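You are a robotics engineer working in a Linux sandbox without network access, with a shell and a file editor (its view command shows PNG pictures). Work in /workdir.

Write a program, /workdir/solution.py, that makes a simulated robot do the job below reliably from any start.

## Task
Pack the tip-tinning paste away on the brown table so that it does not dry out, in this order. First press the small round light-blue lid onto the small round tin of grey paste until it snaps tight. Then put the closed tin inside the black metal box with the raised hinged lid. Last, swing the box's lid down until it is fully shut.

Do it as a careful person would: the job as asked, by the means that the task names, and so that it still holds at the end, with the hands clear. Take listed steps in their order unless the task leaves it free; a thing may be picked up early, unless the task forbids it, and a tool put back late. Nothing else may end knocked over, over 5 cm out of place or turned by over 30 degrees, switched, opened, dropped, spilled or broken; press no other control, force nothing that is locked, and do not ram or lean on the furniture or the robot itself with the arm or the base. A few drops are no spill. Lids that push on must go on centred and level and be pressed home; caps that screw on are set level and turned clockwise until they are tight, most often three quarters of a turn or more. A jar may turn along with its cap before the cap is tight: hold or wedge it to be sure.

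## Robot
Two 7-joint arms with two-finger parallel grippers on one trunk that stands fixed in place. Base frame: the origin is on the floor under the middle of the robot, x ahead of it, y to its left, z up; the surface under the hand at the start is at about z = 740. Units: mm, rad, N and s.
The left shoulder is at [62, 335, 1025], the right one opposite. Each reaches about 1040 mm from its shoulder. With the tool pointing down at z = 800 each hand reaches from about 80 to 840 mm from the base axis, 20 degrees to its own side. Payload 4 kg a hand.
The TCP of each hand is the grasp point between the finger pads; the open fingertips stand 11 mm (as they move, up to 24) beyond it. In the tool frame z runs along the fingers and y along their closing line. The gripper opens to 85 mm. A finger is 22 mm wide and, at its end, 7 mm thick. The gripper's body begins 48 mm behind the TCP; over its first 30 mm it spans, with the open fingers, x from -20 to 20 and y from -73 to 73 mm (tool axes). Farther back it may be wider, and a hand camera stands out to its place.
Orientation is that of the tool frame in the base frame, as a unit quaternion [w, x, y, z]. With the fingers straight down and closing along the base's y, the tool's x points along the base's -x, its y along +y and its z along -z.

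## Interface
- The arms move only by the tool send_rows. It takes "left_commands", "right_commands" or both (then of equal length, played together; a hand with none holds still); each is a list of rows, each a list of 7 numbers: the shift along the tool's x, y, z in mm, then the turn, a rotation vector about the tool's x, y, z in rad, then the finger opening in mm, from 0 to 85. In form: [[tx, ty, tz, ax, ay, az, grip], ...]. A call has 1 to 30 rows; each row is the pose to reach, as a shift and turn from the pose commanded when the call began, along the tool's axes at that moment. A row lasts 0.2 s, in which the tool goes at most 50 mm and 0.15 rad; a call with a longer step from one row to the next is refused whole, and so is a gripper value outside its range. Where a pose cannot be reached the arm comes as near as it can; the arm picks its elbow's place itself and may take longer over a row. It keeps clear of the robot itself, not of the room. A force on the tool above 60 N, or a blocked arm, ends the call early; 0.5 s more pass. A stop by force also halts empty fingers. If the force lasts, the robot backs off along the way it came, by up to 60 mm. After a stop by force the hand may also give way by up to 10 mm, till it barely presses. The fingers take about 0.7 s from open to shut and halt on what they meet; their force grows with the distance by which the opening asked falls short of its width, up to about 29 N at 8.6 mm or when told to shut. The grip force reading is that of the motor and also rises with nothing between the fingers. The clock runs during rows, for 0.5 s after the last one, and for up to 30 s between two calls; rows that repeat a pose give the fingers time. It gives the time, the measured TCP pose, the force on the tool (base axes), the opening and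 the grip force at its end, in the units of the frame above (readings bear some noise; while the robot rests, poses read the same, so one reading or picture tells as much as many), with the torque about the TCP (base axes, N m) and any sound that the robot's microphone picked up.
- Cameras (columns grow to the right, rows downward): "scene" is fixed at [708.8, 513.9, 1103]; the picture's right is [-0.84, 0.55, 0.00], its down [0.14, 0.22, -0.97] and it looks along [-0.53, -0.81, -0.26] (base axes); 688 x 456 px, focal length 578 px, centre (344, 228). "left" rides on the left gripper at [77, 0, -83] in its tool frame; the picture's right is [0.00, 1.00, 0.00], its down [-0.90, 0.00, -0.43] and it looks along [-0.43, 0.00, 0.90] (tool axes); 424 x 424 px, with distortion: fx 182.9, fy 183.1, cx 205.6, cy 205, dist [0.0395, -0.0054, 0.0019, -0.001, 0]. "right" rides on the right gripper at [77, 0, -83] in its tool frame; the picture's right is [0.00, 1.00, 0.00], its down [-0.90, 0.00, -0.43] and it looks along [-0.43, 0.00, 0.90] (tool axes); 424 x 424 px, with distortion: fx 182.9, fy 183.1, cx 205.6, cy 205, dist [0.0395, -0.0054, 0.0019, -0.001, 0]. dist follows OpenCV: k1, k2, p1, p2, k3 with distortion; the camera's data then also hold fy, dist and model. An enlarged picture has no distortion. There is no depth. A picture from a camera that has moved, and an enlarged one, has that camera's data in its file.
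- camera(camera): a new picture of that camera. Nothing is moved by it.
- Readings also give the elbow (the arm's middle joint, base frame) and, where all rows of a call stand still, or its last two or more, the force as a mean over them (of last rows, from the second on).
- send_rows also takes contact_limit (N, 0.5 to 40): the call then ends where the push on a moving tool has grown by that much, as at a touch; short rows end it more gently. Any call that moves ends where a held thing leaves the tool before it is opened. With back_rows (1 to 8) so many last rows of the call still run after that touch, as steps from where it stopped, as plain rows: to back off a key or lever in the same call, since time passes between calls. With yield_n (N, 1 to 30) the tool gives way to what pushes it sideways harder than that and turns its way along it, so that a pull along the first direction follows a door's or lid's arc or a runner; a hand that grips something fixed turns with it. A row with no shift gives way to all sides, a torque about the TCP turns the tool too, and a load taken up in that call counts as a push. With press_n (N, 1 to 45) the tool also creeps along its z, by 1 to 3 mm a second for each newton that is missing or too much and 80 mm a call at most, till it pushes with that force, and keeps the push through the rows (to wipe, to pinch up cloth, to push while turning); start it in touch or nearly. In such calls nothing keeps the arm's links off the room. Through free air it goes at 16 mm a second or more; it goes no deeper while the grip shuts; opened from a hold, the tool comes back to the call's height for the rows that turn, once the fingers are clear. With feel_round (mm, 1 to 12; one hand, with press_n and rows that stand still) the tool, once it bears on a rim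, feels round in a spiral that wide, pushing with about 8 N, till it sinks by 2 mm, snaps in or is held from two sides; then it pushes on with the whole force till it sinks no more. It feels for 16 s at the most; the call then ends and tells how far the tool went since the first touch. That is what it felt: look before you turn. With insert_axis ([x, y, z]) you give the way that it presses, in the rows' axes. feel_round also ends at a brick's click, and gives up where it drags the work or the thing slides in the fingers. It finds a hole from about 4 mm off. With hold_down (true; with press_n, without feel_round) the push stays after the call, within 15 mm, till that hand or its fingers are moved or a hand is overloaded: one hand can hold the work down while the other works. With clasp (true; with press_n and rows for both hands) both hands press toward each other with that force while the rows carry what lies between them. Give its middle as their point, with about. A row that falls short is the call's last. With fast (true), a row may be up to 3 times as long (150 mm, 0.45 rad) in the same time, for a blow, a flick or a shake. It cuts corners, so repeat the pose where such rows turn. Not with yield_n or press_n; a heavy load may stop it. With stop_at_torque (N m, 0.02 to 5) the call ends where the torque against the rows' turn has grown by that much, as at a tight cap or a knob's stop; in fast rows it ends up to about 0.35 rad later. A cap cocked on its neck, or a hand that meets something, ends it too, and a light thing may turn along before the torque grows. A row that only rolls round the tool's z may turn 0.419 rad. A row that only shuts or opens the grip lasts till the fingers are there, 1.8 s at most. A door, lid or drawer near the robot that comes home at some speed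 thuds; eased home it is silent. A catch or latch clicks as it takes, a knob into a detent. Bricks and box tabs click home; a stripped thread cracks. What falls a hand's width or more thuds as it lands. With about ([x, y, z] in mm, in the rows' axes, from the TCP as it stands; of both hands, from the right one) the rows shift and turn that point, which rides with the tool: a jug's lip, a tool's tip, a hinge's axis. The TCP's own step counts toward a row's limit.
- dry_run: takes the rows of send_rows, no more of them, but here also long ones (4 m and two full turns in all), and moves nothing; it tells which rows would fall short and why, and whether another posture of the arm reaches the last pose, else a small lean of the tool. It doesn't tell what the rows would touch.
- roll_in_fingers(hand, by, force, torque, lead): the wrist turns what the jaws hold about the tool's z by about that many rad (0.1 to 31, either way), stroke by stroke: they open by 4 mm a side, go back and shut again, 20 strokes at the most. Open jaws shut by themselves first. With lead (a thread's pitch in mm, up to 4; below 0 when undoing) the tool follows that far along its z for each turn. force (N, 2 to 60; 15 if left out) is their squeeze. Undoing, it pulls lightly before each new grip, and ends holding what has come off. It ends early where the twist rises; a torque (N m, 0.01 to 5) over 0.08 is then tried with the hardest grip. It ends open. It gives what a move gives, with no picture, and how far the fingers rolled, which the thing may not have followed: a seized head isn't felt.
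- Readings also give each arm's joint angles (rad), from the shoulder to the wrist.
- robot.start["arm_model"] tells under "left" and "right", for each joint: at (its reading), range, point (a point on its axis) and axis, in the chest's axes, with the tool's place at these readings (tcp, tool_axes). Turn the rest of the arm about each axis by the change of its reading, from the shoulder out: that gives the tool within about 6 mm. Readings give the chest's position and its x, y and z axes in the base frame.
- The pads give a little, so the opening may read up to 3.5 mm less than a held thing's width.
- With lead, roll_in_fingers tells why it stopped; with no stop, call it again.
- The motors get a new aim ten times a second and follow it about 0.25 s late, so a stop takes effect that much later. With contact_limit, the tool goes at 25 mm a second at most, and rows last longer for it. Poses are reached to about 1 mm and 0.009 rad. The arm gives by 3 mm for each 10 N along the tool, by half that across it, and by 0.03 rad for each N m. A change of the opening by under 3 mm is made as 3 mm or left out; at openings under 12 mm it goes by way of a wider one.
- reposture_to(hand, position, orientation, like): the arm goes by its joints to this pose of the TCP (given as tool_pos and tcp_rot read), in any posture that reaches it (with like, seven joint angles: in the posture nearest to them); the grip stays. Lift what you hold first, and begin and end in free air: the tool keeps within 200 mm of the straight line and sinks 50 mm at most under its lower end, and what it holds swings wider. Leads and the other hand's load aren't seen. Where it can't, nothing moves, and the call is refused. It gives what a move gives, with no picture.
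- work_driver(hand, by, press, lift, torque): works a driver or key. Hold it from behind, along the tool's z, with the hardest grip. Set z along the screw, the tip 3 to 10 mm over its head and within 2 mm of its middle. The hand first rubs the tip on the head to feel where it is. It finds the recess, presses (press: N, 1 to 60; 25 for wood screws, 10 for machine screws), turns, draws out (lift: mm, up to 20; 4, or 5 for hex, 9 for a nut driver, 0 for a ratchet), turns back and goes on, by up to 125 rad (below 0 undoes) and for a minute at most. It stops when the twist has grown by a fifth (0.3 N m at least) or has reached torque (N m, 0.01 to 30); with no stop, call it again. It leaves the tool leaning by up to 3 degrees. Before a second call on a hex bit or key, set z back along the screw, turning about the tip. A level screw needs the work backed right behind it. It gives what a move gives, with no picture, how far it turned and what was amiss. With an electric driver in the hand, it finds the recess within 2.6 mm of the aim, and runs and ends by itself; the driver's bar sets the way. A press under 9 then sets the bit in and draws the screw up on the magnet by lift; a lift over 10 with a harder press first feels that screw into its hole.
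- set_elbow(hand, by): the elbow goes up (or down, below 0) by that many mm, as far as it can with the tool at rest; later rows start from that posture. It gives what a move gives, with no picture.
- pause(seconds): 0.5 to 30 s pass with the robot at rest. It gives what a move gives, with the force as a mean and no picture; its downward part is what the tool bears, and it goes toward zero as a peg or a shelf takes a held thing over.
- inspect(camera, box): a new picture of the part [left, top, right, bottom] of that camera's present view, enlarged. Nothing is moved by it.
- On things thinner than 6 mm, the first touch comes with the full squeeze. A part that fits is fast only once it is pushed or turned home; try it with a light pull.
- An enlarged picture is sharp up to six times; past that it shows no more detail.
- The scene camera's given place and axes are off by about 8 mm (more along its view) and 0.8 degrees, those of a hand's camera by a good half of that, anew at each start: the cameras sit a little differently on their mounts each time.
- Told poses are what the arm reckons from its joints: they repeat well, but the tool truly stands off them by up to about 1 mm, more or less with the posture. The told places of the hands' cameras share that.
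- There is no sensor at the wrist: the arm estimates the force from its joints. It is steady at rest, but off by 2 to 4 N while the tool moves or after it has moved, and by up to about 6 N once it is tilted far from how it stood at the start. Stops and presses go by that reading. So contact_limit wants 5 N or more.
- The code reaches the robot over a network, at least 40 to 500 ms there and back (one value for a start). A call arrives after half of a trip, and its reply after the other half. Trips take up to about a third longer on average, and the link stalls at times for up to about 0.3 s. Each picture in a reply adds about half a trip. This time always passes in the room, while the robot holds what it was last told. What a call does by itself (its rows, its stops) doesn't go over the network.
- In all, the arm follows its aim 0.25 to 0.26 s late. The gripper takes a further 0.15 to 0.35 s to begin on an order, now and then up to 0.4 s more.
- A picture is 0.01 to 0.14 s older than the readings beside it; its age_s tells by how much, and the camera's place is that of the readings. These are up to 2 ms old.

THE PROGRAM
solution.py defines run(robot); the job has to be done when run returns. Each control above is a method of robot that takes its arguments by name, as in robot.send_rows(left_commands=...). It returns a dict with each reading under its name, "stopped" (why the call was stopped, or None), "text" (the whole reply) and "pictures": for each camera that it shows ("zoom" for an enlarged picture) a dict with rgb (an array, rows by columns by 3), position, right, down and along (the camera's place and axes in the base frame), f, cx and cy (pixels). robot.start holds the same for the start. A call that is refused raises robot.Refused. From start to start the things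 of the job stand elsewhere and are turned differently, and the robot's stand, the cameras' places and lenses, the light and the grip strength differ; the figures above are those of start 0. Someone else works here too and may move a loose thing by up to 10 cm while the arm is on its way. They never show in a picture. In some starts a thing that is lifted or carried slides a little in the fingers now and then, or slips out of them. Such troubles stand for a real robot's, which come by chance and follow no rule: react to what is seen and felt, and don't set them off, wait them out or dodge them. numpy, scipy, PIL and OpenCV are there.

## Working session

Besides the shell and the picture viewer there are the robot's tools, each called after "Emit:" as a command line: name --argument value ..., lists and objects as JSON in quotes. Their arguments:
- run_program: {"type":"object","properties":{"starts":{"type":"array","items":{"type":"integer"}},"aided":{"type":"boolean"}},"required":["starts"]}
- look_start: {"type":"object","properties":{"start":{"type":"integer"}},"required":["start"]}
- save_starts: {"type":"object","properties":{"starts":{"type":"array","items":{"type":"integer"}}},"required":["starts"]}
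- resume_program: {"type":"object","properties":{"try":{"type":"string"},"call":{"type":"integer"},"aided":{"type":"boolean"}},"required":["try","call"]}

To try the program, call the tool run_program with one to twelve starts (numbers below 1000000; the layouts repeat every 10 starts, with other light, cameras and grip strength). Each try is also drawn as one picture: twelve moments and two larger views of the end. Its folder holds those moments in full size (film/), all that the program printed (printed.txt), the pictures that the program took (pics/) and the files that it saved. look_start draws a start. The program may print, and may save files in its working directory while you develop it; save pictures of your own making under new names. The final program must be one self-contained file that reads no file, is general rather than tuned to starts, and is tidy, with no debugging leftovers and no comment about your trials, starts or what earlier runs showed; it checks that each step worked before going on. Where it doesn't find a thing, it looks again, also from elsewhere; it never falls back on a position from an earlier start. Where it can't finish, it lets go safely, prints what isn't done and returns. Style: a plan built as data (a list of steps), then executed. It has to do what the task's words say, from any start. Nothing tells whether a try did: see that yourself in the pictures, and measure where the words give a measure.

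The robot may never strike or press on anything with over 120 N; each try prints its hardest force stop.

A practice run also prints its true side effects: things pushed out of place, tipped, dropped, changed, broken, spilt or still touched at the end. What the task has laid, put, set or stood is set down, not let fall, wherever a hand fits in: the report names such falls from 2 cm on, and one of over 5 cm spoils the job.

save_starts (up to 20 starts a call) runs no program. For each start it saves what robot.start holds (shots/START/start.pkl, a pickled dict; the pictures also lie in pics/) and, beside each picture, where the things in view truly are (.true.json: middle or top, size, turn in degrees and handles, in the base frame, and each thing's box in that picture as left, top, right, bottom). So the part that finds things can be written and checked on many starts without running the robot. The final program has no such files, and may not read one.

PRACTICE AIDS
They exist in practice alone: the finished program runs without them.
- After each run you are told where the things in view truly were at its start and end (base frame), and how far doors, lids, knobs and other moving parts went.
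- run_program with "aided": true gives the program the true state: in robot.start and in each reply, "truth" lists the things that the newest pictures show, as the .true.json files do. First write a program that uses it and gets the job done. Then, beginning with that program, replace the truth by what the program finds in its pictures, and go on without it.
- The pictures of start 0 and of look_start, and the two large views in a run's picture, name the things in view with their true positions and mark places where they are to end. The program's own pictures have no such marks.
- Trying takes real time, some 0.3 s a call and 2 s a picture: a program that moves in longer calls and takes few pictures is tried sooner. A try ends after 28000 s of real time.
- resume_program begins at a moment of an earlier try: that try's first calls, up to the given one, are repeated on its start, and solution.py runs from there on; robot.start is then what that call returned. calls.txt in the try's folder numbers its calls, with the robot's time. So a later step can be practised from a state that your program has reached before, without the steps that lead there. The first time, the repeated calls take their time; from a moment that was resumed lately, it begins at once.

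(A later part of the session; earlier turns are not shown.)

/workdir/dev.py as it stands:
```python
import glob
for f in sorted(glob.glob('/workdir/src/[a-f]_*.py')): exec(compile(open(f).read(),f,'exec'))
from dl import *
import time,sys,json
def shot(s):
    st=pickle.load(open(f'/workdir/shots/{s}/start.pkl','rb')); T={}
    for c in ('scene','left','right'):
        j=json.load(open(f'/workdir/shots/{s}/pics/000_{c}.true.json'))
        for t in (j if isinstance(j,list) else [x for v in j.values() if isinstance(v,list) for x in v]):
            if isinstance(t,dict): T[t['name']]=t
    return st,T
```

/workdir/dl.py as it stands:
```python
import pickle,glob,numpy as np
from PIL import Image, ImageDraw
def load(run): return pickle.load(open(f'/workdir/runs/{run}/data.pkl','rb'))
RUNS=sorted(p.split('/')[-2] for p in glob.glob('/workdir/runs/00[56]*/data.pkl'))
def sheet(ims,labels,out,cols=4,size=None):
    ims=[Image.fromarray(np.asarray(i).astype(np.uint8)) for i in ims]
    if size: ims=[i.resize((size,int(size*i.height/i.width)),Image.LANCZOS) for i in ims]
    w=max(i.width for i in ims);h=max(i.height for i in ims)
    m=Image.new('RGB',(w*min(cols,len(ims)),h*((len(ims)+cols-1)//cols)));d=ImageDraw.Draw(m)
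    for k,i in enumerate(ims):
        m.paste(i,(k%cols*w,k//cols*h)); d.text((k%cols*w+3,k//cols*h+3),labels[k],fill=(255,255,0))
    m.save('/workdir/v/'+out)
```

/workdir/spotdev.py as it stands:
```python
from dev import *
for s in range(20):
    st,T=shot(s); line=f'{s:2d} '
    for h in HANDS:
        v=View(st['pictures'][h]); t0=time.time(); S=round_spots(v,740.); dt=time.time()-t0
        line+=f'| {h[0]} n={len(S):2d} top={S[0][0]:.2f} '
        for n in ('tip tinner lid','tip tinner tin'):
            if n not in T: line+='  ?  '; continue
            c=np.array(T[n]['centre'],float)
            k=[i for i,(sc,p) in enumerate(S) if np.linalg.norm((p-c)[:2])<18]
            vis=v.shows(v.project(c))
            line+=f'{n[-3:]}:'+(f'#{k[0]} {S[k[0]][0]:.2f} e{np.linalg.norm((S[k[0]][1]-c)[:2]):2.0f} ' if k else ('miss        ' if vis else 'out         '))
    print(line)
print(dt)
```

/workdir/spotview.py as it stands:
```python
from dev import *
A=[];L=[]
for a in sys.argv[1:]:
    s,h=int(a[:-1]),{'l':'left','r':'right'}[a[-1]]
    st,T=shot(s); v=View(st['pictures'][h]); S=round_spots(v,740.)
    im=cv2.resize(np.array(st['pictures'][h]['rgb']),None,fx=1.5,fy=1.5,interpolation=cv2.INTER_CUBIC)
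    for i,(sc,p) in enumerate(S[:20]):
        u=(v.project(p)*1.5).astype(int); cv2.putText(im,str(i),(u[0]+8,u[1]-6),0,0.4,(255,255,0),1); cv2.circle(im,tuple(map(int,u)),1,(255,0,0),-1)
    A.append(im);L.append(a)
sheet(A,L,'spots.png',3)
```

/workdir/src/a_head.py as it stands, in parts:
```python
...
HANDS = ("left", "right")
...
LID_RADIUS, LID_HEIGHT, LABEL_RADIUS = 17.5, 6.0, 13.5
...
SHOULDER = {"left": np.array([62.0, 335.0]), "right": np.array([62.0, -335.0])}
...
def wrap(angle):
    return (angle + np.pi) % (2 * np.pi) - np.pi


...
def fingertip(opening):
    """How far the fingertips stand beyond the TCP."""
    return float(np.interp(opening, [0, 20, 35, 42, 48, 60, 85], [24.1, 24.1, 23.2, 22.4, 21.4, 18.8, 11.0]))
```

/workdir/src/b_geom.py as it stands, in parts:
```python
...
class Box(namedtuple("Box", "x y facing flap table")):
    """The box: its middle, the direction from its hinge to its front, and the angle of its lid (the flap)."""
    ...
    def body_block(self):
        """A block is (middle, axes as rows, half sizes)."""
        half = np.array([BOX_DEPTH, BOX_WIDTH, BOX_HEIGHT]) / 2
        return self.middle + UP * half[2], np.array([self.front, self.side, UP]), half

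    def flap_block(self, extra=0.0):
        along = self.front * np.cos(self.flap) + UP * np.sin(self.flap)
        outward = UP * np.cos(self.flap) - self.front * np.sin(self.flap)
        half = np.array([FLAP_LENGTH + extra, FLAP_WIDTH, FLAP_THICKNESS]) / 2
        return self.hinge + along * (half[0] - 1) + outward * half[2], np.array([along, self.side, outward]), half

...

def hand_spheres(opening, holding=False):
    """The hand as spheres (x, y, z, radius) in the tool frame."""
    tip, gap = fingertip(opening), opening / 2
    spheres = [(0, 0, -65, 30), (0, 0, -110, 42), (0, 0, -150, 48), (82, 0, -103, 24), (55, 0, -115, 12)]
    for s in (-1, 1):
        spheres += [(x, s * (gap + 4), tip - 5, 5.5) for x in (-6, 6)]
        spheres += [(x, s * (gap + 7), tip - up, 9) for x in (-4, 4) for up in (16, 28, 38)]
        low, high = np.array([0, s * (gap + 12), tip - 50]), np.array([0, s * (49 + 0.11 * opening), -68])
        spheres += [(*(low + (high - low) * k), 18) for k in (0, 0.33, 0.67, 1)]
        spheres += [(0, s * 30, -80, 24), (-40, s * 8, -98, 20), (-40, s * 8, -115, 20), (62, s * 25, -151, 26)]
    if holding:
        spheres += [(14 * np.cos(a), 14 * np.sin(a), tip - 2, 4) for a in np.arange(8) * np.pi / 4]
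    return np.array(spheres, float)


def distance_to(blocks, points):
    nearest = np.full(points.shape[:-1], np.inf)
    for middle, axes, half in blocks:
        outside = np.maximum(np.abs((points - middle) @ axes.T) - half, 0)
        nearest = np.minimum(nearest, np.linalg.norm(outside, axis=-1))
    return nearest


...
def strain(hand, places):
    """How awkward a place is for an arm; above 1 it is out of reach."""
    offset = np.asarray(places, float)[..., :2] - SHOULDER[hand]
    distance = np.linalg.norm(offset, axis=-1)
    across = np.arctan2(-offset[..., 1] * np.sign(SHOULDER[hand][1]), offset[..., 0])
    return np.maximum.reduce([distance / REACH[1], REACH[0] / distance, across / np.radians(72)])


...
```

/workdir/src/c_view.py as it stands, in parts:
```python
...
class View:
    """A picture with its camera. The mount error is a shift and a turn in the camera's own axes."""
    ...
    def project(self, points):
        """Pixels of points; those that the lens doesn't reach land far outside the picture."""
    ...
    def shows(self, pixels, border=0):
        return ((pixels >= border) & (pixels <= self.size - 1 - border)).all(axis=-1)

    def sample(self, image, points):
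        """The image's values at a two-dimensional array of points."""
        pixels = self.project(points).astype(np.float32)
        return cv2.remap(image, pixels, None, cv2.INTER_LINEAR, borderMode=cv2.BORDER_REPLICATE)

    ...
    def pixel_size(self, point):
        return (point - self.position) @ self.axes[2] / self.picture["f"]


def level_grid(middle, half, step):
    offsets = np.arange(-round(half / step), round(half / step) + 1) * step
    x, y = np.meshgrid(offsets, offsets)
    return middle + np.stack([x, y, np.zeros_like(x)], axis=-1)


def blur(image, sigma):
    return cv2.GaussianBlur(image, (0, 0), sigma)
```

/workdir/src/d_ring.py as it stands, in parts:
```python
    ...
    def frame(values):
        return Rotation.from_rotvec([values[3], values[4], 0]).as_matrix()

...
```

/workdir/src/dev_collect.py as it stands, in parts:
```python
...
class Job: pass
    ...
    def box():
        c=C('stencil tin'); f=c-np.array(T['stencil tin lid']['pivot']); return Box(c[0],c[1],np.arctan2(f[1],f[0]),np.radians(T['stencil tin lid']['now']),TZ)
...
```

View /workdir/v/spots.png

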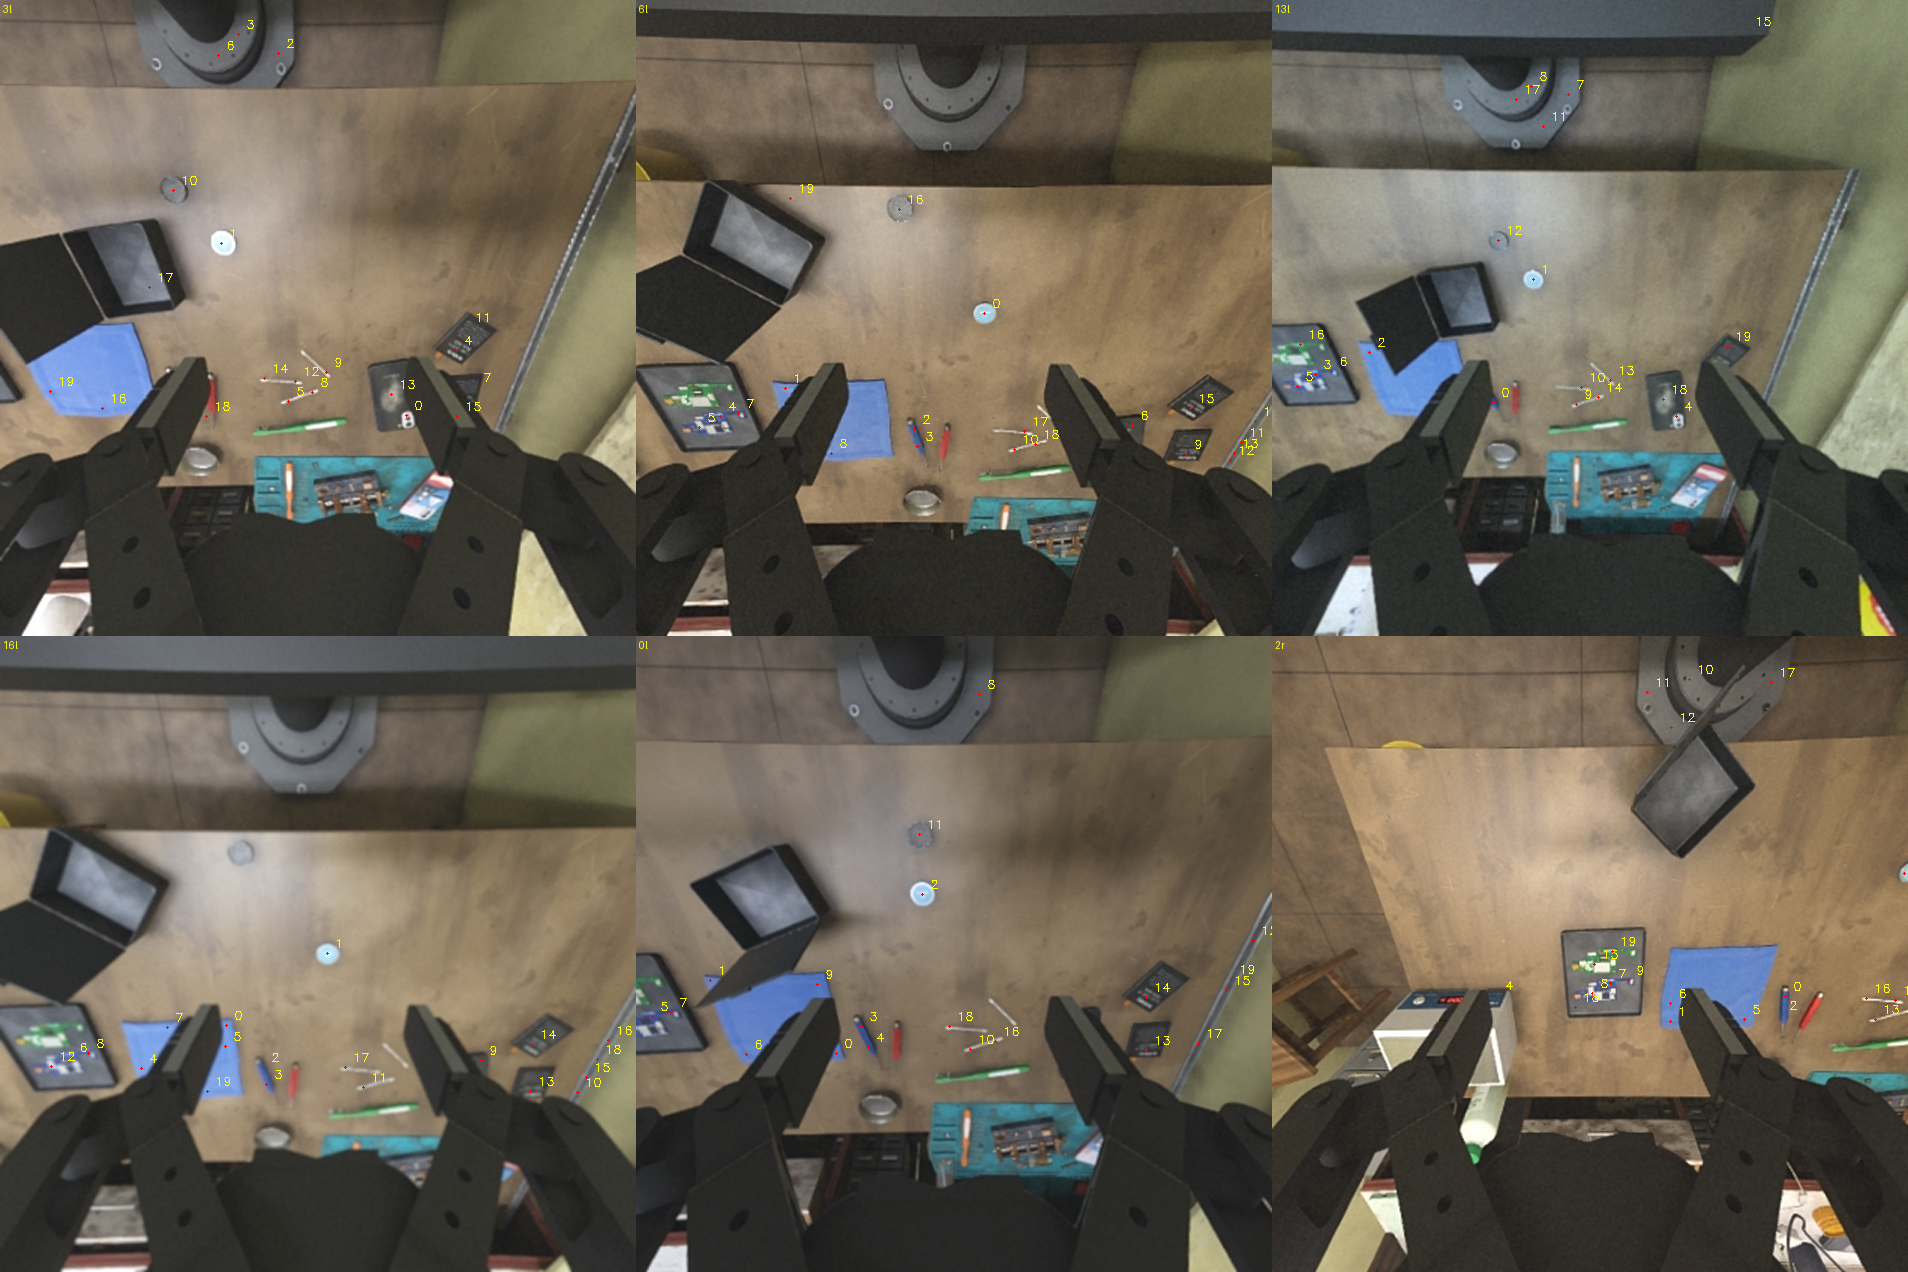

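```bash
cd /workdir; cat > src/e_spots.py <<'E'


def round_spots(view, table):
    """Places in reach where a small round patch is bluer than its calm surroundings, as (score, place)."""
    step = 2.0
    grid = level_grid(np.array([480.0, 0.0, table + 8]), 560, step)[:, 120:-120]
    blueness = view.sample(view.colours, grid) @ np.float32([-1.0, 0.0, 1.0])
    offsets = level_grid(np.zeros(3), 30, step)
    radius = np.linalg.norm(offsets, axis=-1)
    sector = np.round(np.arctan2(offsets[..., 1], offsets[..., 0]) / (np.pi / 4)) % 8

    def means(mask):
        return cv2.filter2D(blueness, -1, np.float32(mask / mask.sum()))

    inside = np.sort([means((radius < 13) & (sector // 2 == k)) for k in range(4)], axis=0)
    around = np.sort([means((radius > 21) & (radius < 29) & (sector == k)) for k in range(8)], axis=0)
    clutter = around[6] - around[0] + 0.5 * (inside[3] - inside[0])
    score = (inside[:2].mean(axis=0) - around[5]) / (0.08 + clutter)
    score *= view.shows(view.project(grid), 1) & (np.minimum(*(strain(hand, grid) for hand in HANDS)) < 1.05)
    peaks = (score == ndimage.maximum_filter(score, 15)) & (score > 0.2)
    return list(zip(score[peaks], grid[peaks]))
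E
sed -i 's/S=round_spots(v,740.)/S=sorted(round_spots(v,740.),key=lambda s:-s[0])/' spotdev.py spotview.py; sed -i 's/top={S\[0\]\[0\]:.2f}/top={[round(float(x[0]),1) for x in S[:4]]!s:22}/' spotdev.py; python3 spotdev.py
```

```text
 0 | l n=24 top=[1.8, 1.3, 0.9, 0.8]   lid:#0 1.80 e 2 tin:#3 0.83 e 3 | r n=16 top=[4.1, 3.4, 0.8, 0.6]   lid:#0 4.05 e 3 tin:#1 3.37 e 5 
 1 | l n=24 top=[1.8, 1.6, 0.8, 0.8]   lid:#0 1.77 e 6 tin:#1 1.55 e 5 | r n=17 top=[2.1, 2.0, 0.7, 0.5]   lid:#0 2.07 e 4 tin:#1 2.04 e 3 
 2 | l n=15 top=[3.7, 1.7, 0.9, 0.9]   lid:#0 3.75 e 3 tin:#1 1.68 e 3 | r n=19 top=[1.7, 1.0, 0.7, 0.7]   lid:#4 0.64 e13 tin:out         
 3 | l n=14 top=[0.8, 0.5, 0.4, 0.4]   lid:#0 0.76 e 6 tin:#1 0.50 e 2 | r n=15 top=[4.2, 2.3, 0.9, 0.8]   lid:#0 4.24 e11 tin:#1 2.26 e10 
 4 | l n=16 top=[3.5, 1.4, 0.7, 0.5]   lid:#0 3.53 e 8 tin:#1 1.43 e 7 | r n=13 top=[2.7, 0.7, 0.5, 0.5]   lid:out         tin:#0 2.67 e 7 
 5 | l n=27 top=[3.1, 1.4, 1.3, 0.9]   lid:#0 3.14 e 2 tin:#1 1.38 e 4 | r n=17 top=[3.2, 1.1, 0.9, 0.6]   lid:out         tin:#0 3.25 e10 
 6 | l n=26 top=[3.1, 1.0, 1.0, 0.9]   lid:#0 3.13 e 3 tin:#2 0.99 e 6 | r n=15 top=[0.8, 0.8, 0.6, 0.5]   lid:out         tin:out         
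 7 | l n=28 top=[3.4, 1.0, 0.9, 0.5]   lid:#0 3.45 e 6 tin:#1 1.04 e 3 | r n=13 top=[3.3, 1.3, 0.7, 0.7]   lid:out         tin:#0 3.33 e10 
 8 | l n= 9 top=[2.3, 1.2, 0.4, 0.4]   lid:#0 2.26 e 3 tin:#1 1.20 e 4 | r n=14 top=[4.1, 3.2, 0.7, 0.4]   lid:#0 4.10 e10 tin:#1 3.19 e13 
 9 | l n=33 top=[2.7, 1.2, 1.0, 0.8]   lid:#0 2.67 e 4 tin:#1 1.19 e 4 | r n=14 top=[0.9, 0.9, 0.8, 0.7]   lid:out         tin:out         
10 | l n=15 top=[1.0, 0.9, 0.8, 0.4]   lid:#0 1.04 e 4 tin:#1 0.91 e 6 | r n=17 top=[0.8, 0.6, 0.6, 0.5]   lid:out         tin:out         
11 | l n=28 top=[1.8, 1.2, 0.8, 0.7]   lid:#0 1.76 e 2 tin:#1 1.19 e 6 | r n=18 top=[2.6, 1.3, 0.9, 0.6]   lid:#0 2.60 e14 tin:#1 1.31 e 9 
12 | l n=20 top=[4.0, 2.2, 0.8, 0.7]   lid:#0 4.00 e 6 tin:#1 2.24 e 5 | r n=17 top=[2.4, 0.9, 0.8, 0.8]   lid:out         tin:out         
13 | l n=23 top=[1.7, 0.8, 0.7, 0.6]   lid:#0 1.69 e 8 tin:#1 0.79 e10 | r n=22 top=[5.1, 3.1, 0.9, 0.7]   lid:#0 5.11 e 6 tin:#1 3.09 e 7 
14 | l n= 5 top=[2.9, 0.4, 0.4, 0.3]     ?  tin:out         | r n=13 top=[1.6, 0.6, 0.6, 0.4]     ?  tin:#0 1.61 e 4 
15 | l n=28 top=[2.7, 1.2, 1.0, 0.7]   lid:#0 2.71 e 3 tin:#1 1.16 e 5 | r n=19 top=[3.1, 0.8, 0.7, 0.6]   lid:out         tin:#0 3.08 e 3 
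16 | l n=26 top=[2.5, 1.2, 0.9, 0.8]   lid:#0 2.46 e 6 tin:#3 0.84 e15 | r n=15 top=[1.0, 0.6, 0.5, 0.5]   lid:out         tin:out         
17 | l n=13 top=[2.2, 0.8, 0.8, 0.5]   lid:#0 2.16 e 6 tin:#2 0.80 e 5 | r n=13 top=[4.0, 2.9, 0.9, 0.6]   lid:#0 4.01 e13 tin:#1 2.86 e11 
18 | l n= 8 top=[3.6, 1.1, 0.5, 0.3]   lid:#0 3.63 e11 tin:#1 1.07 e12 | r n=14 top=[3.5, 3.2, 0.7, 0.5]   lid:#0 3.49 e10 tin:#1 3.18 e16 
19 | l n=25 top=[3.2, 1.1, 1.0, 0.8]   lid:#0 3.22 e 2 tin:#1 1.11 e 2 | r n=18 top=[3.1, 0.9, 0.8, 0.6]   lid:out         tin:#0 3.11 e 4 
0.11989259719848633
```

```bash
cd /workdir; python3 - <<'E'
import re
s=open('src/b_geom.py').read()
old=s[s.index("def hand_spheres"):s.index("def distance_to")]
new='''def hand_spheres(opening, holding=False):
    """The hand as spheres (x, y, z, radius) in the tool frame."""
    tip, gap = fingertip(opening), opening / 2
    spheres = [(0, 0, -65, 30), (0, 0, -110, 42), (0, 0, -150, 48), (82, 0, -103, 24), (55, 0, -115, 12)]
    for s in (-1, 1):
        spheres += [(x, s * (gap + 4), tip - 5, 5.5) for x in (-6, 6)]
        spheres += [(x, s * (gap + 7), tip - up, 8) for x in (-4, 4) for up in (16, 26, 36)]
        spheres += [(x, s * (gap + out), tip - 47, 10) for x in (-10, 10) for out in (10, 21)]
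        low, high = np.array([0, s * (gap + 12), tip - 50]), np.array([0, s * (49 + 0.11 * opening), -68])
        spheres += [(*(low + (high - low) * k), 19) for k in (0.3, 0.65, 1)]
        spheres += [(0, s * 30, -80, 24), (-40, s * 8, -98, 20), (-40, s * 8, -115, 20), (62, s * 25, -151, 26)]
    if holding:
        spheres += [(14 * np.cos(a), 14 * np.sin(a), tip - 2, 4) for a in np.arange(8) * np.pi / 4]
    return np.array(spheres, float)


'''
open('src/b_geom.py','w').write(s.replace(old,new))
E
cat > src/f_box.py <<'E'


# ---------------------------------------------------------------- the box in pictures

class BoxView:
    """A view prepared for the box: how unlike black metal each pixel is, and where the robot is in the way."""

    def __init__(self, view, robot_spheres, aim_error):
        self.view, self.aim_error = view, aim_error
        colours = blur(view.colours, 0.7)
        red, blue = colours[..., 0], colours[..., 2]
        bright = np.clip((np.maximum(red, blue) - np.log(36)) / np.log(4), 0, 1)
        self.image = np.float32(0.6 * bright + 0.4 * np.clip(np.abs(red - blue) / 0.3, 0, 1))
        self.hidden = np.zeros(red.shape, np.uint8)
        for *middle, radius in robot_spheres:
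            ray = np.array(middle) - view.position
            if ray @ view.axes[2] > max(radius, 0.3 * np.linalg.norm(ray)):
                across = np.linalg.svd(ray[None])[2][1:]
                angles = np.arange(16) * np.pi / 8
                outline = middle + np.column_stack([np.cos(angles), np.sin(angles)]) @ across * (1.1 * radius + 6)
                cv2.fillConvexPoly(self.hidden, np.int32(view.project(outline)), 1)
        self.hidden[[0, 1, -2, -1]] = self.hidden[:, [0, 1, -2, -1]] = 1

    def read(self, points):
        """The image at these points; NaN where it can't be seen."""
        return self.view.sample(np.where(self.hidden, np.nan, self.image), points)


def box_edges(box, count):
    """Points along the edges of the box and its flap, and the edges' directions."""
    shares = (2 * np.arange(count) + 1) / count - 1
    points, directions = [], []
    for (middle, axes, half), solid in ((box.body_block(), True), (box.flap_block(), False)):
        arms = axes * half[:, None]
        for k in range(3 if solid else 2):
            a, b = (k + 1) % 3, (k + 2) % 3
            corners = [s * arms[a] + t * arms[b] for s in (-1, 1) for t in (-1, 1)] if solid else [arms[1 - k], -arms[1 - k]]
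            points += [middle + corner + share * arms[k] for corner in corners for share in shares]
            directions += [axes[k]] * (len(corners) * count)
    return np.array(points), np.array(directions)


def outline(box, eyes, count, gap):
    """Edge points, the direction across each edge as seen from the eyes (outward), and which are on the outline."""
    points, directions = box_edges(box, count)
    eyes = eyes[..., None, :]
    across = np.cross(points - eyes, directions)
    across /= np.linalg.norm(across, axis=-1, keepdims=True) + 1e-6

    def covered(targets):
        hit = False
        for middle, axes, half in (box.body_block(), box.flap_block()):
            origin, rays = (eyes - middle) @ axes.T, (targets - eyes) @ axes.T + 1e-6
            meet, spread = -origin / rays, half / np.abs(rays)
            hit = hit | ((meet - spread).max(axis=-1) < (meet + spread).min(axis=-1))
        return hit

    outward = covered(points - gap * across).astype(int) - covered(points + gap * across)
    return points, across * outward[..., None], outward != 0


def search_box(views, shapes, places):
    """For each shape (a box at the origin) the score at its best place, as (score, box), best first."""
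    found = []
    for shape in shapes:
        score = np.zeros(len(places))
        for seen in views:
            points, outward, on_outline = outline(shape, seen.view.position - places, 2, 13.0)
            points = points + places[:, None]
            contrast = seen.read(points + 13 * outward) - seen.read(points - 13 * outward)
            usable = on_outline & np.isfinite(contrast)
            score += np.where(usable, contrast - 0.15, 0).sum(axis=1) / np.maximum(on_outline.sum(axis=1), 1)
        x, y, _ = places[score.argmax()]
        found.append((score.max(), shape._replace(x=x, y=y)))
    return sorted(found, key=lambda entry: -entry[0])


def fit_box(views, guess):
    """Draw a guess onto the edges in the pictures; each camera may be aimed a little wrong.

    Gives the box, and for each view the shares of its outline that could be seen and that matched.
    """
    state = np.append(guess[:4], np.zeros(2 * len(views)))
    prior = state.copy()
    loose = np.append([40, 40, 0.5, 0.3], np.repeat([seen.aim_error for seen in views], 2))

    def edge_points(values):
        points = box_edges(Box(*values[:4], guess.table), 8)[0]
        return [points + np.linalg.norm(points - seen.view.position, axis=1)[:, None] * (aim @ seen.view.axes[:2])
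                for seen, aim in zip(views, values[4:].reshape(-1, 2))]

    def misses(values, matches):
        return [(np.sum((points - targets) * outward, axis=1) / tolerance)[found]
                for points, (targets, outward, found, tolerance) in zip(edge_points(values), matches)]

    def residuals(values, matches, softness):
        miss = np.concatenate(misses(values, matches)) / softness
        return np.append(np.sign(miss) * np.sqrt(np.log1p(miss ** 2)), (values - prior) / loose)

    for window in (22, 14, 8, 5):
        matches, visible, lengths = [], [], []
        for seen, points in zip(views, edge_points(state)):
            _, outward, on_outline = outline(Box(*state[:4], guess.table), seen.view.position, 8, 2.0)
            tolerance = max(1.2, seen.view.pixel_size(guess.middle))
            offsets = np.linspace(-window, window, 41)
            line = points[:, None] + outward[:, None] * offsets[:, None]
            contrast = seen.read(line + 1.5 * tolerance * outward[:, None]) - seen.read(line - 1.5 * tolerance * outward[:, None])
            usable = on_outline & np.isfinite(contrast).all(axis=1)
            contrast = np.nan_to_num(contrast) * (1 - 0.4 * (offsets / window) ** 2)
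            targets = line[np.arange(len(line)), contrast.argmax(axis=1)]
            matches.append((targets, outward, usable & (contrast.max(axis=1) > 0.12), tolerance))
            visible.append(usable.sum())
            lengths.append(max(on_outline.sum(), 1))
        state = least_squares(residuals, state, args=(matches, max(1, window / 6)), x_scale=loose, max_nfev=15).x
    matched = [np.sum(np.abs(miss) < 2) for miss in misses(state, matches)]
    return Box(*state[:4], guess.table), np.divide(visible, lengths), np.divide(matched, lengths)


def robot_spheres(readings):
    """Both arms as spheres (x, y, z, radius) in the base frame."""
    spheres = []
    for hand in HANDS:
        position, axes = tool_frame(readings, hand)
        own = hand_spheres(readings[f"{hand}_gripper_width"], holding=True)
        spheres += list(np.column_stack([position + own[:, :3] @ axes.T, own[:, 3]]))
        joints = position - 200 * axes[:, 2], position - 300 * axes[:, 2], readings[f"{hand}_elbow"], (*SHOULDER[hand], 1025)
        for a, b in zip(joints, joints[1:]):
            spheres += [(*point, 62) for point in np.linspace(a, b, 8)]
    return spheres


def tool_frame(readings, hand):
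    w, x, y, z = readings[f"{hand}_tcp_rot"]
    return np.array(readings[f"{hand}_tool_pos"], float), Rotation.from_quat([x, y, z, w]).as_matrix()
E
cat > boxdev.py <<'E'
from dev import *
def true_box(T):
    c=np.array(T['stencil tin']['centre'],float); f=c-np.array(T['stencil tin lid']['pivot']); return Box(c[0],c[1],np.arctan2(f[1],f[0]),np.radians(T['stencil tin lid']['now']),740.)
def draw(bv,box):
    im=np.array(bv.view.picture['rgb']).copy(); im[bv.hidden>0]=im[bv.hidden>0]*[0.6,1,0.6]+[0,25,0]
    p,o,on=outline(box,bv.view.position,8,2.0)
    for u in bv.view.project(p[on]): cv2.circle(im,tuple(map(int,np.round(u))),1,(255,0,0),-1)
    return im
def global_box(V):
    g=level_grid(np.array([480.,0,0]),560,18).reshape(-1,3); g=g[np.minimum(*(strain(h,g) for h in HANDS))<1.05]
    return search_box(V,[Box(0,0,a,np.radians(100),740.) for a in np.arange(24)*np.pi/12],g)
def err(b,t): return f'{b.x-t.x:5.1f} {b.y-t.y:5.1f} {np.degrees(wrap(b.facing-t.facing)):6.1f} {np.degrees(b.flap-t.flap):5.1f}'
if __name__=='__main__':
    A=[];L=[]
    for s in range(20):
        st,T=shot(s); t=true_box(T); R=robot_spheres(st); t0=time.time()
        V=[BoxView(View(st['pictures'][c]),R,0.02) for c in ('left','right','scene')]
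        F=global_box(V); t1=time.time()
        b,vis,m=fit_box(V,F[0][1])
        far=[f for f in F if abs(wrap(f[1].facing-t.facing))>0.6 or np.hypot(f[1].x-t.x,f[1].y-t.y)>50]
        print(s,f'{F[0][0]:.2f} (other {far[0][0]:.2f})',err(F[0][1],t),'|',err(b,t),vis.round(2),m.round(2),f'{t1-t0:.1f} {time.time()-t1:.1f}')
        if s in (0,2,13): A+=[draw(v,b) for v in V]; L+=[str(s)]*3
    sheet(A,L,'box.png',3)
E
python3 boxdev.py
```

```text
0 0.94 (other 0.50)  -1.0  -7.0    7.6   0.0 |   2.2 -15.1   -0.5   0.1 [1.   0.97 1.  ] [1.   0.94 0.88] 2.5 0.2
1 1.08 (other 0.75)   2.0   3.0   -3.3   0.0 |   6.3 -13.3    1.4  -0.1 [0.99 1.   1.  ] [0.99 1.   0.83] 2.1 0.2
2 0.94 (other 0.67)  -1.0   6.0   -2.4   0.0 |  -6.5  13.0    0.3  -1.1 [0.84 1.   1.  ] [0.7  0.86 0.75] 2.6 0.2
3 0.86 (other 0.74)   3.0  -7.0   -8.0   0.0 |   5.5   4.2    1.9   0.1 [0.86 0.84 0.83] [0.86 0.76 0.52] 2.3 0.2
4 1.19 (other 0.78)   4.0  -6.0    2.4   0.0 |   0.4 -12.0   -0.2  -0.8 [0.94 0.82 1.  ] [0.94 0.8  0.95] 2.4 0.2
5 0.70 (other 0.61)  -3.0  -4.0   -3.9   0.0 | -10.6   3.7    0.9  -0.7 [0.66 1.   1.  ] [0.66 0.77 0.71] 2.4 0.2
6 0.82 (other 0.59)  11.0   7.0   -9.7   0.0 |  18.6  -9.6   -1.3  -1.6 [0.87 1.   1.  ] [0.82 0.85 0.51] 2.6 0.3
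7 0.62 (other 0.61)  -1.0 -12.0    2.3   0.0 |  -4.1   3.4    0.2  -0.6 [0.49 0.78 1.  ] [0.42 0.54 0.81] 2.4 0.2
8 0.67 (other 0.67) -13.0  10.0   78.3   0.0 |  -1.3   8.5   89.5  -1.7 [0.62 0.49 0.65] [0.38 0.33 0.39] 2.9 0.3
9 0.88 (other 0.57)   6.0  -7.0    0.2   0.0 |  11.0  -6.5   -0.2  -1.6 [1. 1. 1.] [0.97 0.97 0.57] 2.4 0.2
10 0.85 (other 0.67)  -1.0  -7.0   -7.4   0.0 |  -2.2  11.8    0.5  -0.6 [0.78 0.78 1.  ] [0.61 0.62 0.82] 2.4 0.2
11 0.96 (other 0.55)   2.0   3.0   -3.3   0.0 |  -4.5 -12.7   -1.0  -2.5 [0.98 1.   0.86] [0.88 0.92 0.59] 2.4 0.2
12 0.58 (other 0.36)  -1.0   6.0   -2.4   0.0 |  -4.5  -3.9    0.0  -1.8 [0.53 1.   1.  ] [0.53 0.8  0.59] 2.3 0.2
13 0.65 (other 0.37)   3.0  -7.0   -8.0   0.0 |   0.2  -2.3    0.9  -0.9 [0.82 1.   0.82] [0.81 0.93 0.52] 2.6 0.3
14 0.85 (other 0.66)   4.0  -6.0    2.4   0.0 |   3.3  -2.8    0.4  -1.3 [0.   0.92 1.  ] [0.   0.8  0.99] 2.4 0.2
15 0.87 (other 0.66)  -3.0  -4.0   -3.9   0.0 |  -1.1 -15.5   -1.7  -0.4 [0.8 1.  1. ] [0.8  0.89 0.79] 2.7 0.2
16 0.72 (other 0.48)  11.0   7.0    5.3   0.0 |   2.6   0.1   -1.5   1.6 [0.78 0.45 1.  ] [0.54 0.45 0.62] 2.7 0.2
17 0.65 (other 0.54)  -1.0 -12.0  -12.7   0.0 |   4.9 -29.6   -1.5  -4.5 [0.77 0.95 1.  ] [0.77 0.87 0.84] 2.4 0.2
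18 0.90 (other 0.70)   5.0  -8.0  -11.7   0.0 |  16.9  11.5    2.0   0.4 [0.72 0.82 0.97] [0.71 0.75 0.72] 2.4 0.3
19 0.47 (other 0.42)   6.0  -7.0    0.2   0.0 |   1.5  -1.5   -0.6   0.2 [0.8 1.  1. ] [0.78 0.95 0.94] 2.4 0.2
```

View /workdir/v/box.png

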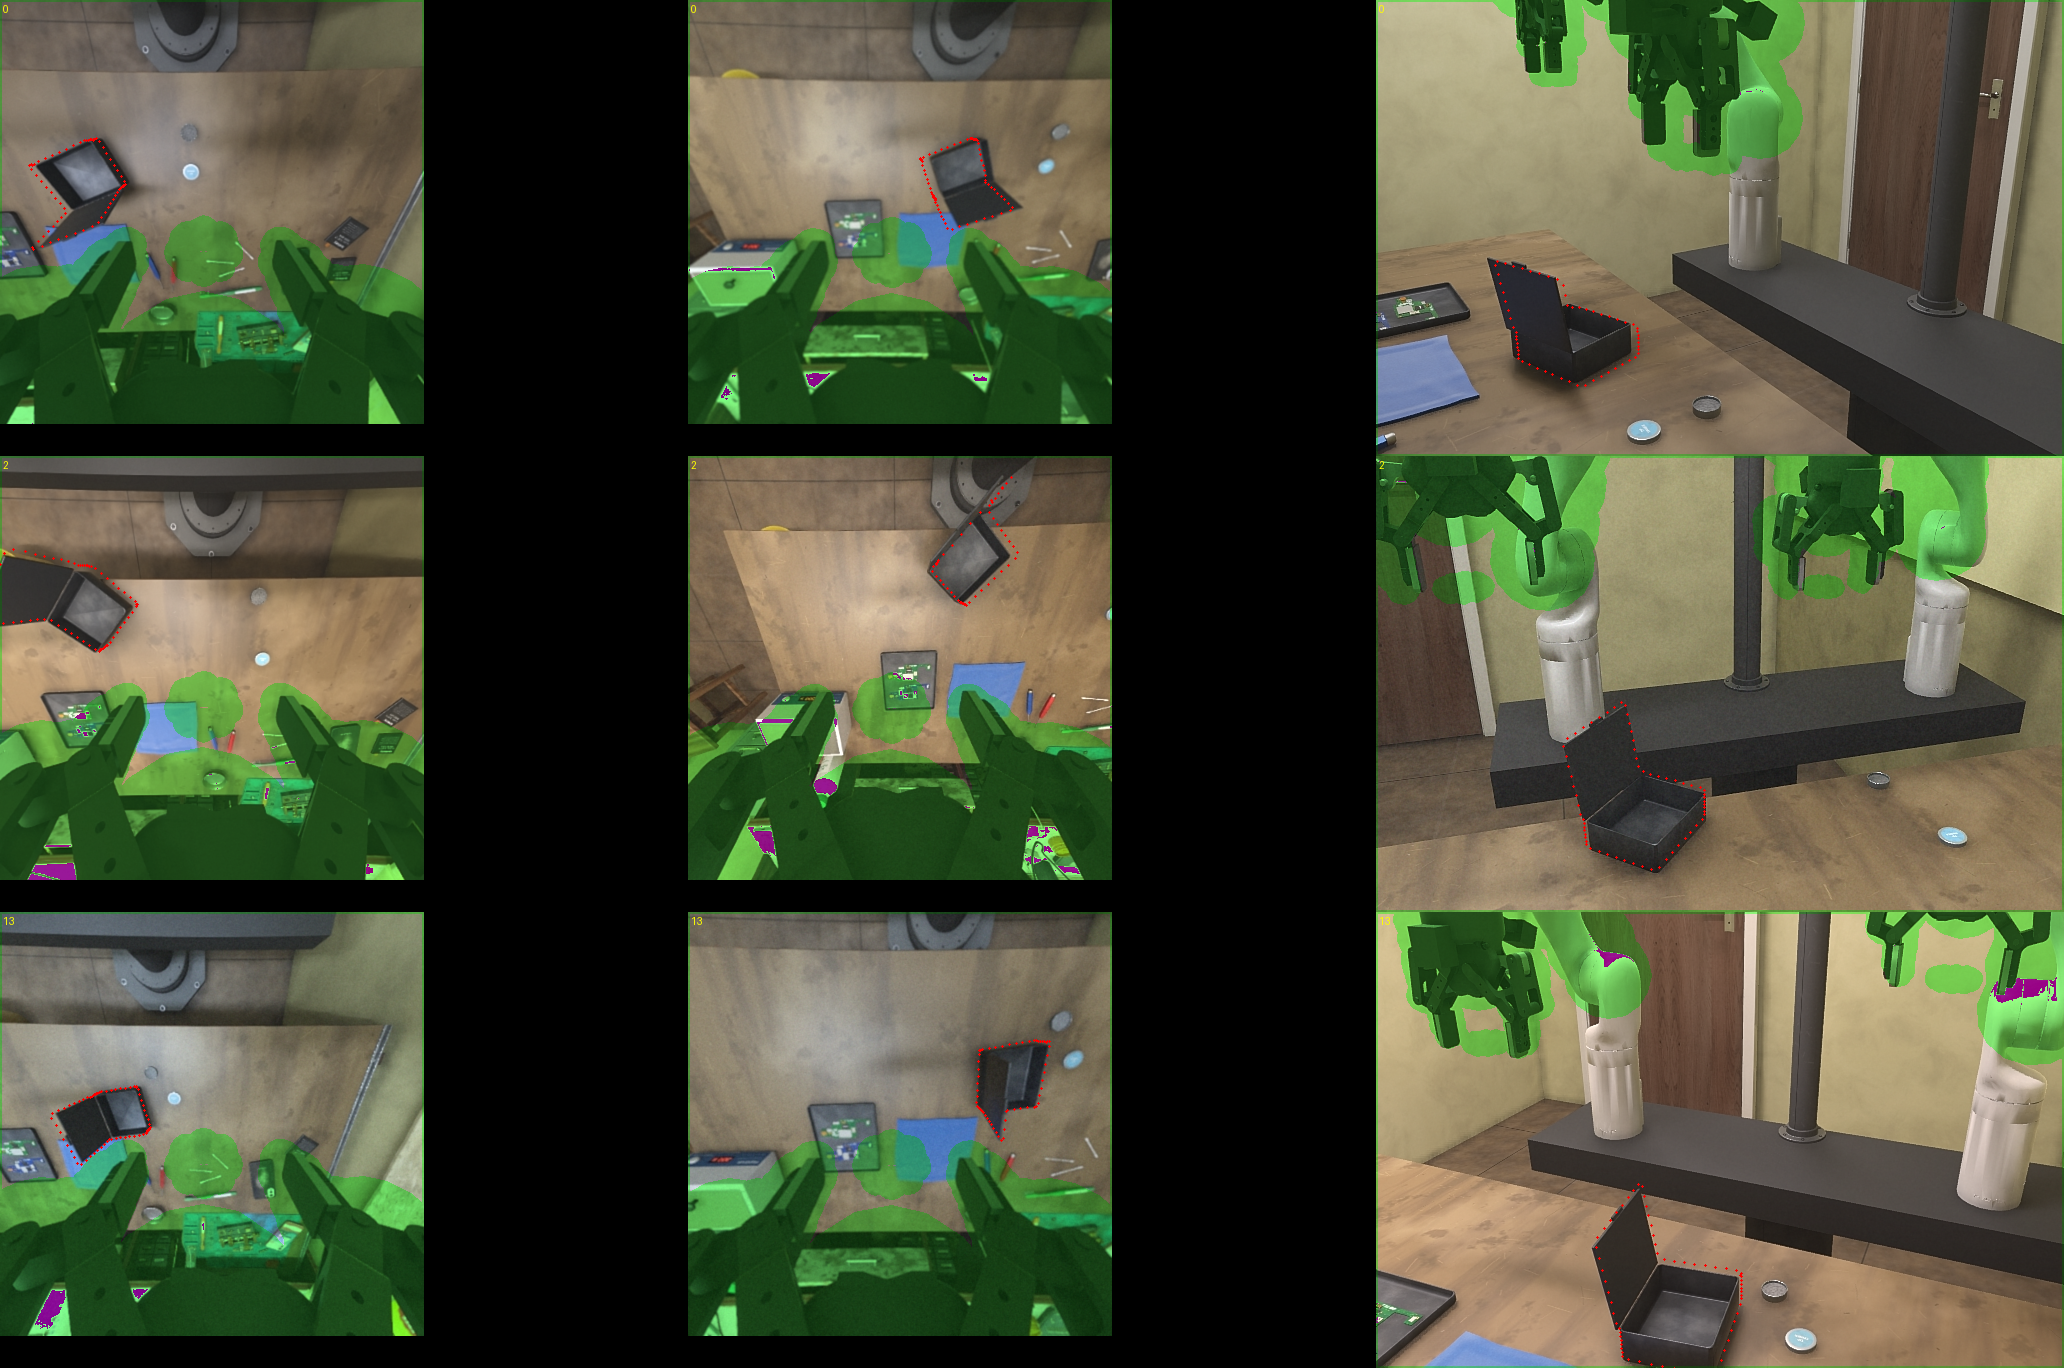

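```bash
cd /workdir; python3 - <<'E'
s=open('src/f_box.py').read()
a=s.index("def fit_box"); b=s.index("def robot_spheres")
new='''def fit_box(views, guess, windows=(22, 14, 8, 5)):
    """Draw a guess onto the edges in the pictures; each camera may sit a little off its reckoned place."""
    state = np.append(guess[:4], np.zeros(6 * len(views)))
    prior = state.copy()
    loose = np.concatenate([[60, 60, 0.5, 0.3], *(seen.doubt for seen in views)])

    def edge_points(values):
        points = box_edges(Box(*values[:4], guess.table), 8)[0]
        return [points + slip[:3] @ seen.view.axes + np.cross(slip[3:] @ seen.view.axes, points - seen.view.position)
                for seen, slip in zip(views, values[4:].reshape(-1, 6))]

    def misses(values, matches):
        return [(np.sum((points - targets) * outward, axis=1) / tolerance)[found]
                for points, (targets, outward, found, tolerance) in zip(edge_points(values), matches)]

    def residuals(values, matches, softness):
        miss = np.concatenate(misses(values, matches)) / softness
        return np.append(0.5 * np.sign(miss) * np.sqrt(np.log1p(miss ** 2)), (values - prior) / loose)

    for window in windows:
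        matches, visible, lengths = [], [], []
        for seen, points in zip(views, edge_points(state)):
            _, outward, on_outline = outline(Box(*state[:4], guess.table), seen.view.position, 8, 2.0)
            tolerance = max(1.2, seen.view.pixel_size(guess.middle))
            offsets = np.linspace(-window, window, 41)
            line, side = points[:, None] + outward[:, None] * offsets[:, None], 1.5 * tolerance * outward[:, None]
            contrast = seen.read(line + side) - seen.read(line - side)
            usable = on_outline & np.isfinite(contrast).all(axis=1)
            contrast = np.nan_to_num(contrast) * (1 - 0.4 * (offsets / window) ** 2)
            targets = line[np.arange(len(line)), contrast.argmax(axis=1)]
            matches.append((targets, outward, usable & (contrast.max(axis=1) > 0.1), tolerance))
            visible.append(usable.sum())
            lengths.append(max(on_outline.sum(), 1))
        state = least_squares(residuals, state, args=(matches, max(1, window / 8)), x_scale=loose, max_nfev=12).x
    matched = [np.sum(np.abs(miss) < 1.5) for miss in misses(state, matches)]
    return BoxFit(Box(*state[:4], guess.table), np.divide(visible, lengths), np.divide(matched, lengths))


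'''
s=s[:a]+new+s[b:]
s=s.replace("robot_spheres, aim_error):\n        self.view, self.aim_error = view, aim_error","robot_spheres, doubt):\n        self.view, self.doubt = view, doubt")
s=s.replace('''class BoxView:''','''class BoxFit(namedtuple("BoxFit", "box visible matched")):
    """A fitted box, and for each view the shares of its outline that could be seen and that lie on edges."""

    @property
    def merit(self):
        return np.sum(self.matched - 0.55 * self.visible)


class BoxView:''')
s=s.replace('''        own = hand_spheres(readings[f"{hand}_gripper_width"], holding=True)''','''        opening = readings[f"{hand}_gripper_width"]
        own = hand_spheres(opening, holding=opening < 2 * LID_RADIUS + 3)''')
s=s.replace('''        self.hidden = np.zeros(red.shape, np.uint8)''','''        hidden = np.zeros(red.shape, np.uint8)''').replace("cv2.fillConvexPoly(self.hidden","cv2.fillConvexPoly(hidden").replace('''        self.hidden[[0, 1, -2, -1]] = self.hidden[:, [0, 1, -2, -1]] = 1
''','''        hidden[[0, 1, -2, -1]] = hidden[:, [0, 1, -2, -1]] = 1
        self.image[hidden > 0] = np.nan
''').replace("np.where(self.hidden, np.nan, self.image)","self.image")
open('src/f_box.py','w').write(s)
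s=open('boxdev.py').read()
s=s[:s.index("if __name__")].replace("im[bv.hidden>0]=im[bv.hidden>0]*[0.6,1,0.6]+[0,25,0]","hd=np.isnan(bv.image); im[hd,1]=np.minimum(im[hd,1],225)+30")
s+='''
HD=np.array([4,4,5,.005,.005,.005]); SD=np.array([6,6,12,.012,.012,.012])
if __name__=='__main__':
    A=[];L=[]
    for s in range(20):
        st,T=shot(s); t=true_box(T); R=robot_spheres(st); t0=time.time()
        V=[BoxView(View(st['pictures'][c]),R,SD if c=='scene' else HD) for c in ('left','right','scene')]
        F=global_box(V); t1=time.time()
        G=sorted([fit_box(V,f[1]) for f in F[:8]],key=lambda g:-g.merit); g=G[0]
        far=[f.merit for f in G if abs(wrap(f.box.facing-t.facing))>0.3 or np.hypot(f.box.x-t.x,f.box.y-t.y)>30]
        print(s,f'{g.merit:.2f} (other {max(far+[-9]):.2f})',err(g.box,t),g.visible.round(2),g.matched.round(2),f'{t1-t0:.1f} {time.time()-t1:.1f}')
        if s in (8,7,18): A+=[draw(v,g.box) for v in V]; L+=[str(s)]*3
    sheet(A,L,'box.png',3)
'''
open('boxdev.py','w').write(s)
E
python3 boxdev.py
```

```text
0 1.19 (other -0.11)   2.0  -0.9   -0.4   0.2 [1.   0.97 1.  ] [1.   0.97 0.85] 3.0 3.7
1 1.03 (other 0.71)   0.9   0.9    0.7   1.1 [0.99 1.   1.  ] [0.95 0.87 0.86] 2.4 3.8
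2 0.63 (other 0.04)  -4.8   1.6    0.6  -0.9 [0.83 1.   1.  ] [0.74 0.75 0.7 ] 2.4 3.7
3 0.85 (other 0.22)   0.2  -4.5    0.3  -0.0 [0.86 1.   0.88] [0.86 0.86 0.63] 2.4 3.8
4 1.26 (other 0.37)  -0.9  -5.3   -0.5   0.4 [0.95 0.91 1.  ] [0.95 0.9  0.99] 2.4 3.7
5 0.69 (other 0.40)  -7.2  -2.4    0.6   0.5 [0.66 1.   1.  ] [0.66 0.79 0.71] 2.5 3.7
6 0.89 (other 0.21)   3.4  -0.2   -0.0  -0.1 [0.86 1.   1.  ] [0.85 0.94 0.67] 2.6 4.0
7 0.67 (other -0.12)   6.3   0.1    0.5   0.5 [0.48 0.84 1.  ] [0.38 0.77 0.79] 2.8 4.0
8 0.75 (other 0.14)   0.6   0.2   -0.5   0.2 [0.65 0.66 0.76] [0.65 0.64 0.59] 2.5 4.0
9 0.95 (other 0.21)  -1.1  -2.2    0.3   0.2 [1. 1. 1.] [0.98 0.75 0.87] 2.9 3.8
10 0.82 (other -0.03)   2.6   4.7    0.2  -0.5 [0.78 0.82 1.  ] [0.69 0.75 0.8 ] 2.6 3.9
11 0.78 (other -0.03)  -4.9  -2.0   -0.1   0.2 [0.98 1.   0.88] [0.88 0.82 0.65] 2.5 3.8
12 0.78 (other 0.01)  -2.6   0.6    0.0  -0.2 [0.57 1.   1.  ] [0.56 0.82 0.81] 2.5 4.0
13 0.82 (other 0.29)   1.3   1.4    0.4  -0.1 [0.82 1.   0.83] [0.82 0.9  0.56] 2.5 3.9
14 0.71 (other 0.29)   5.4   1.8    0.4  -0.4 [0.   0.92 1.  ] [0.   0.78 0.99] 2.5 3.8
15 1.00 (other 0.25)  -0.8  -4.4   -1.1   1.5 [0.8 1.  1. ] [0.8  0.89 0.85] 2.5 3.7
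16 0.26 (other -0.07)   3.2   2.9   -1.0   1.1 [0.8  0.44 1.  ] [0.52 0.37 0.6 ] 2.5 3.9
17 1.06 (other 0.30)  -0.7  -5.0   -1.0  -0.3 [0.77 1.   1.  ] [0.77 0.89 0.93] 2.5 3.9
18 0.98 (other -0.10)   8.0  -0.7    0.8  -0.5 [0.75 0.83 1.  ] [0.75 0.75 0.91] 2.8 3.9
19 1.06 (other -0.41)  -0.8  -1.8   -0.3   0.3 [0.8 1.  1. ] [0.77 0.94 0.89] 2.5 3.7
```

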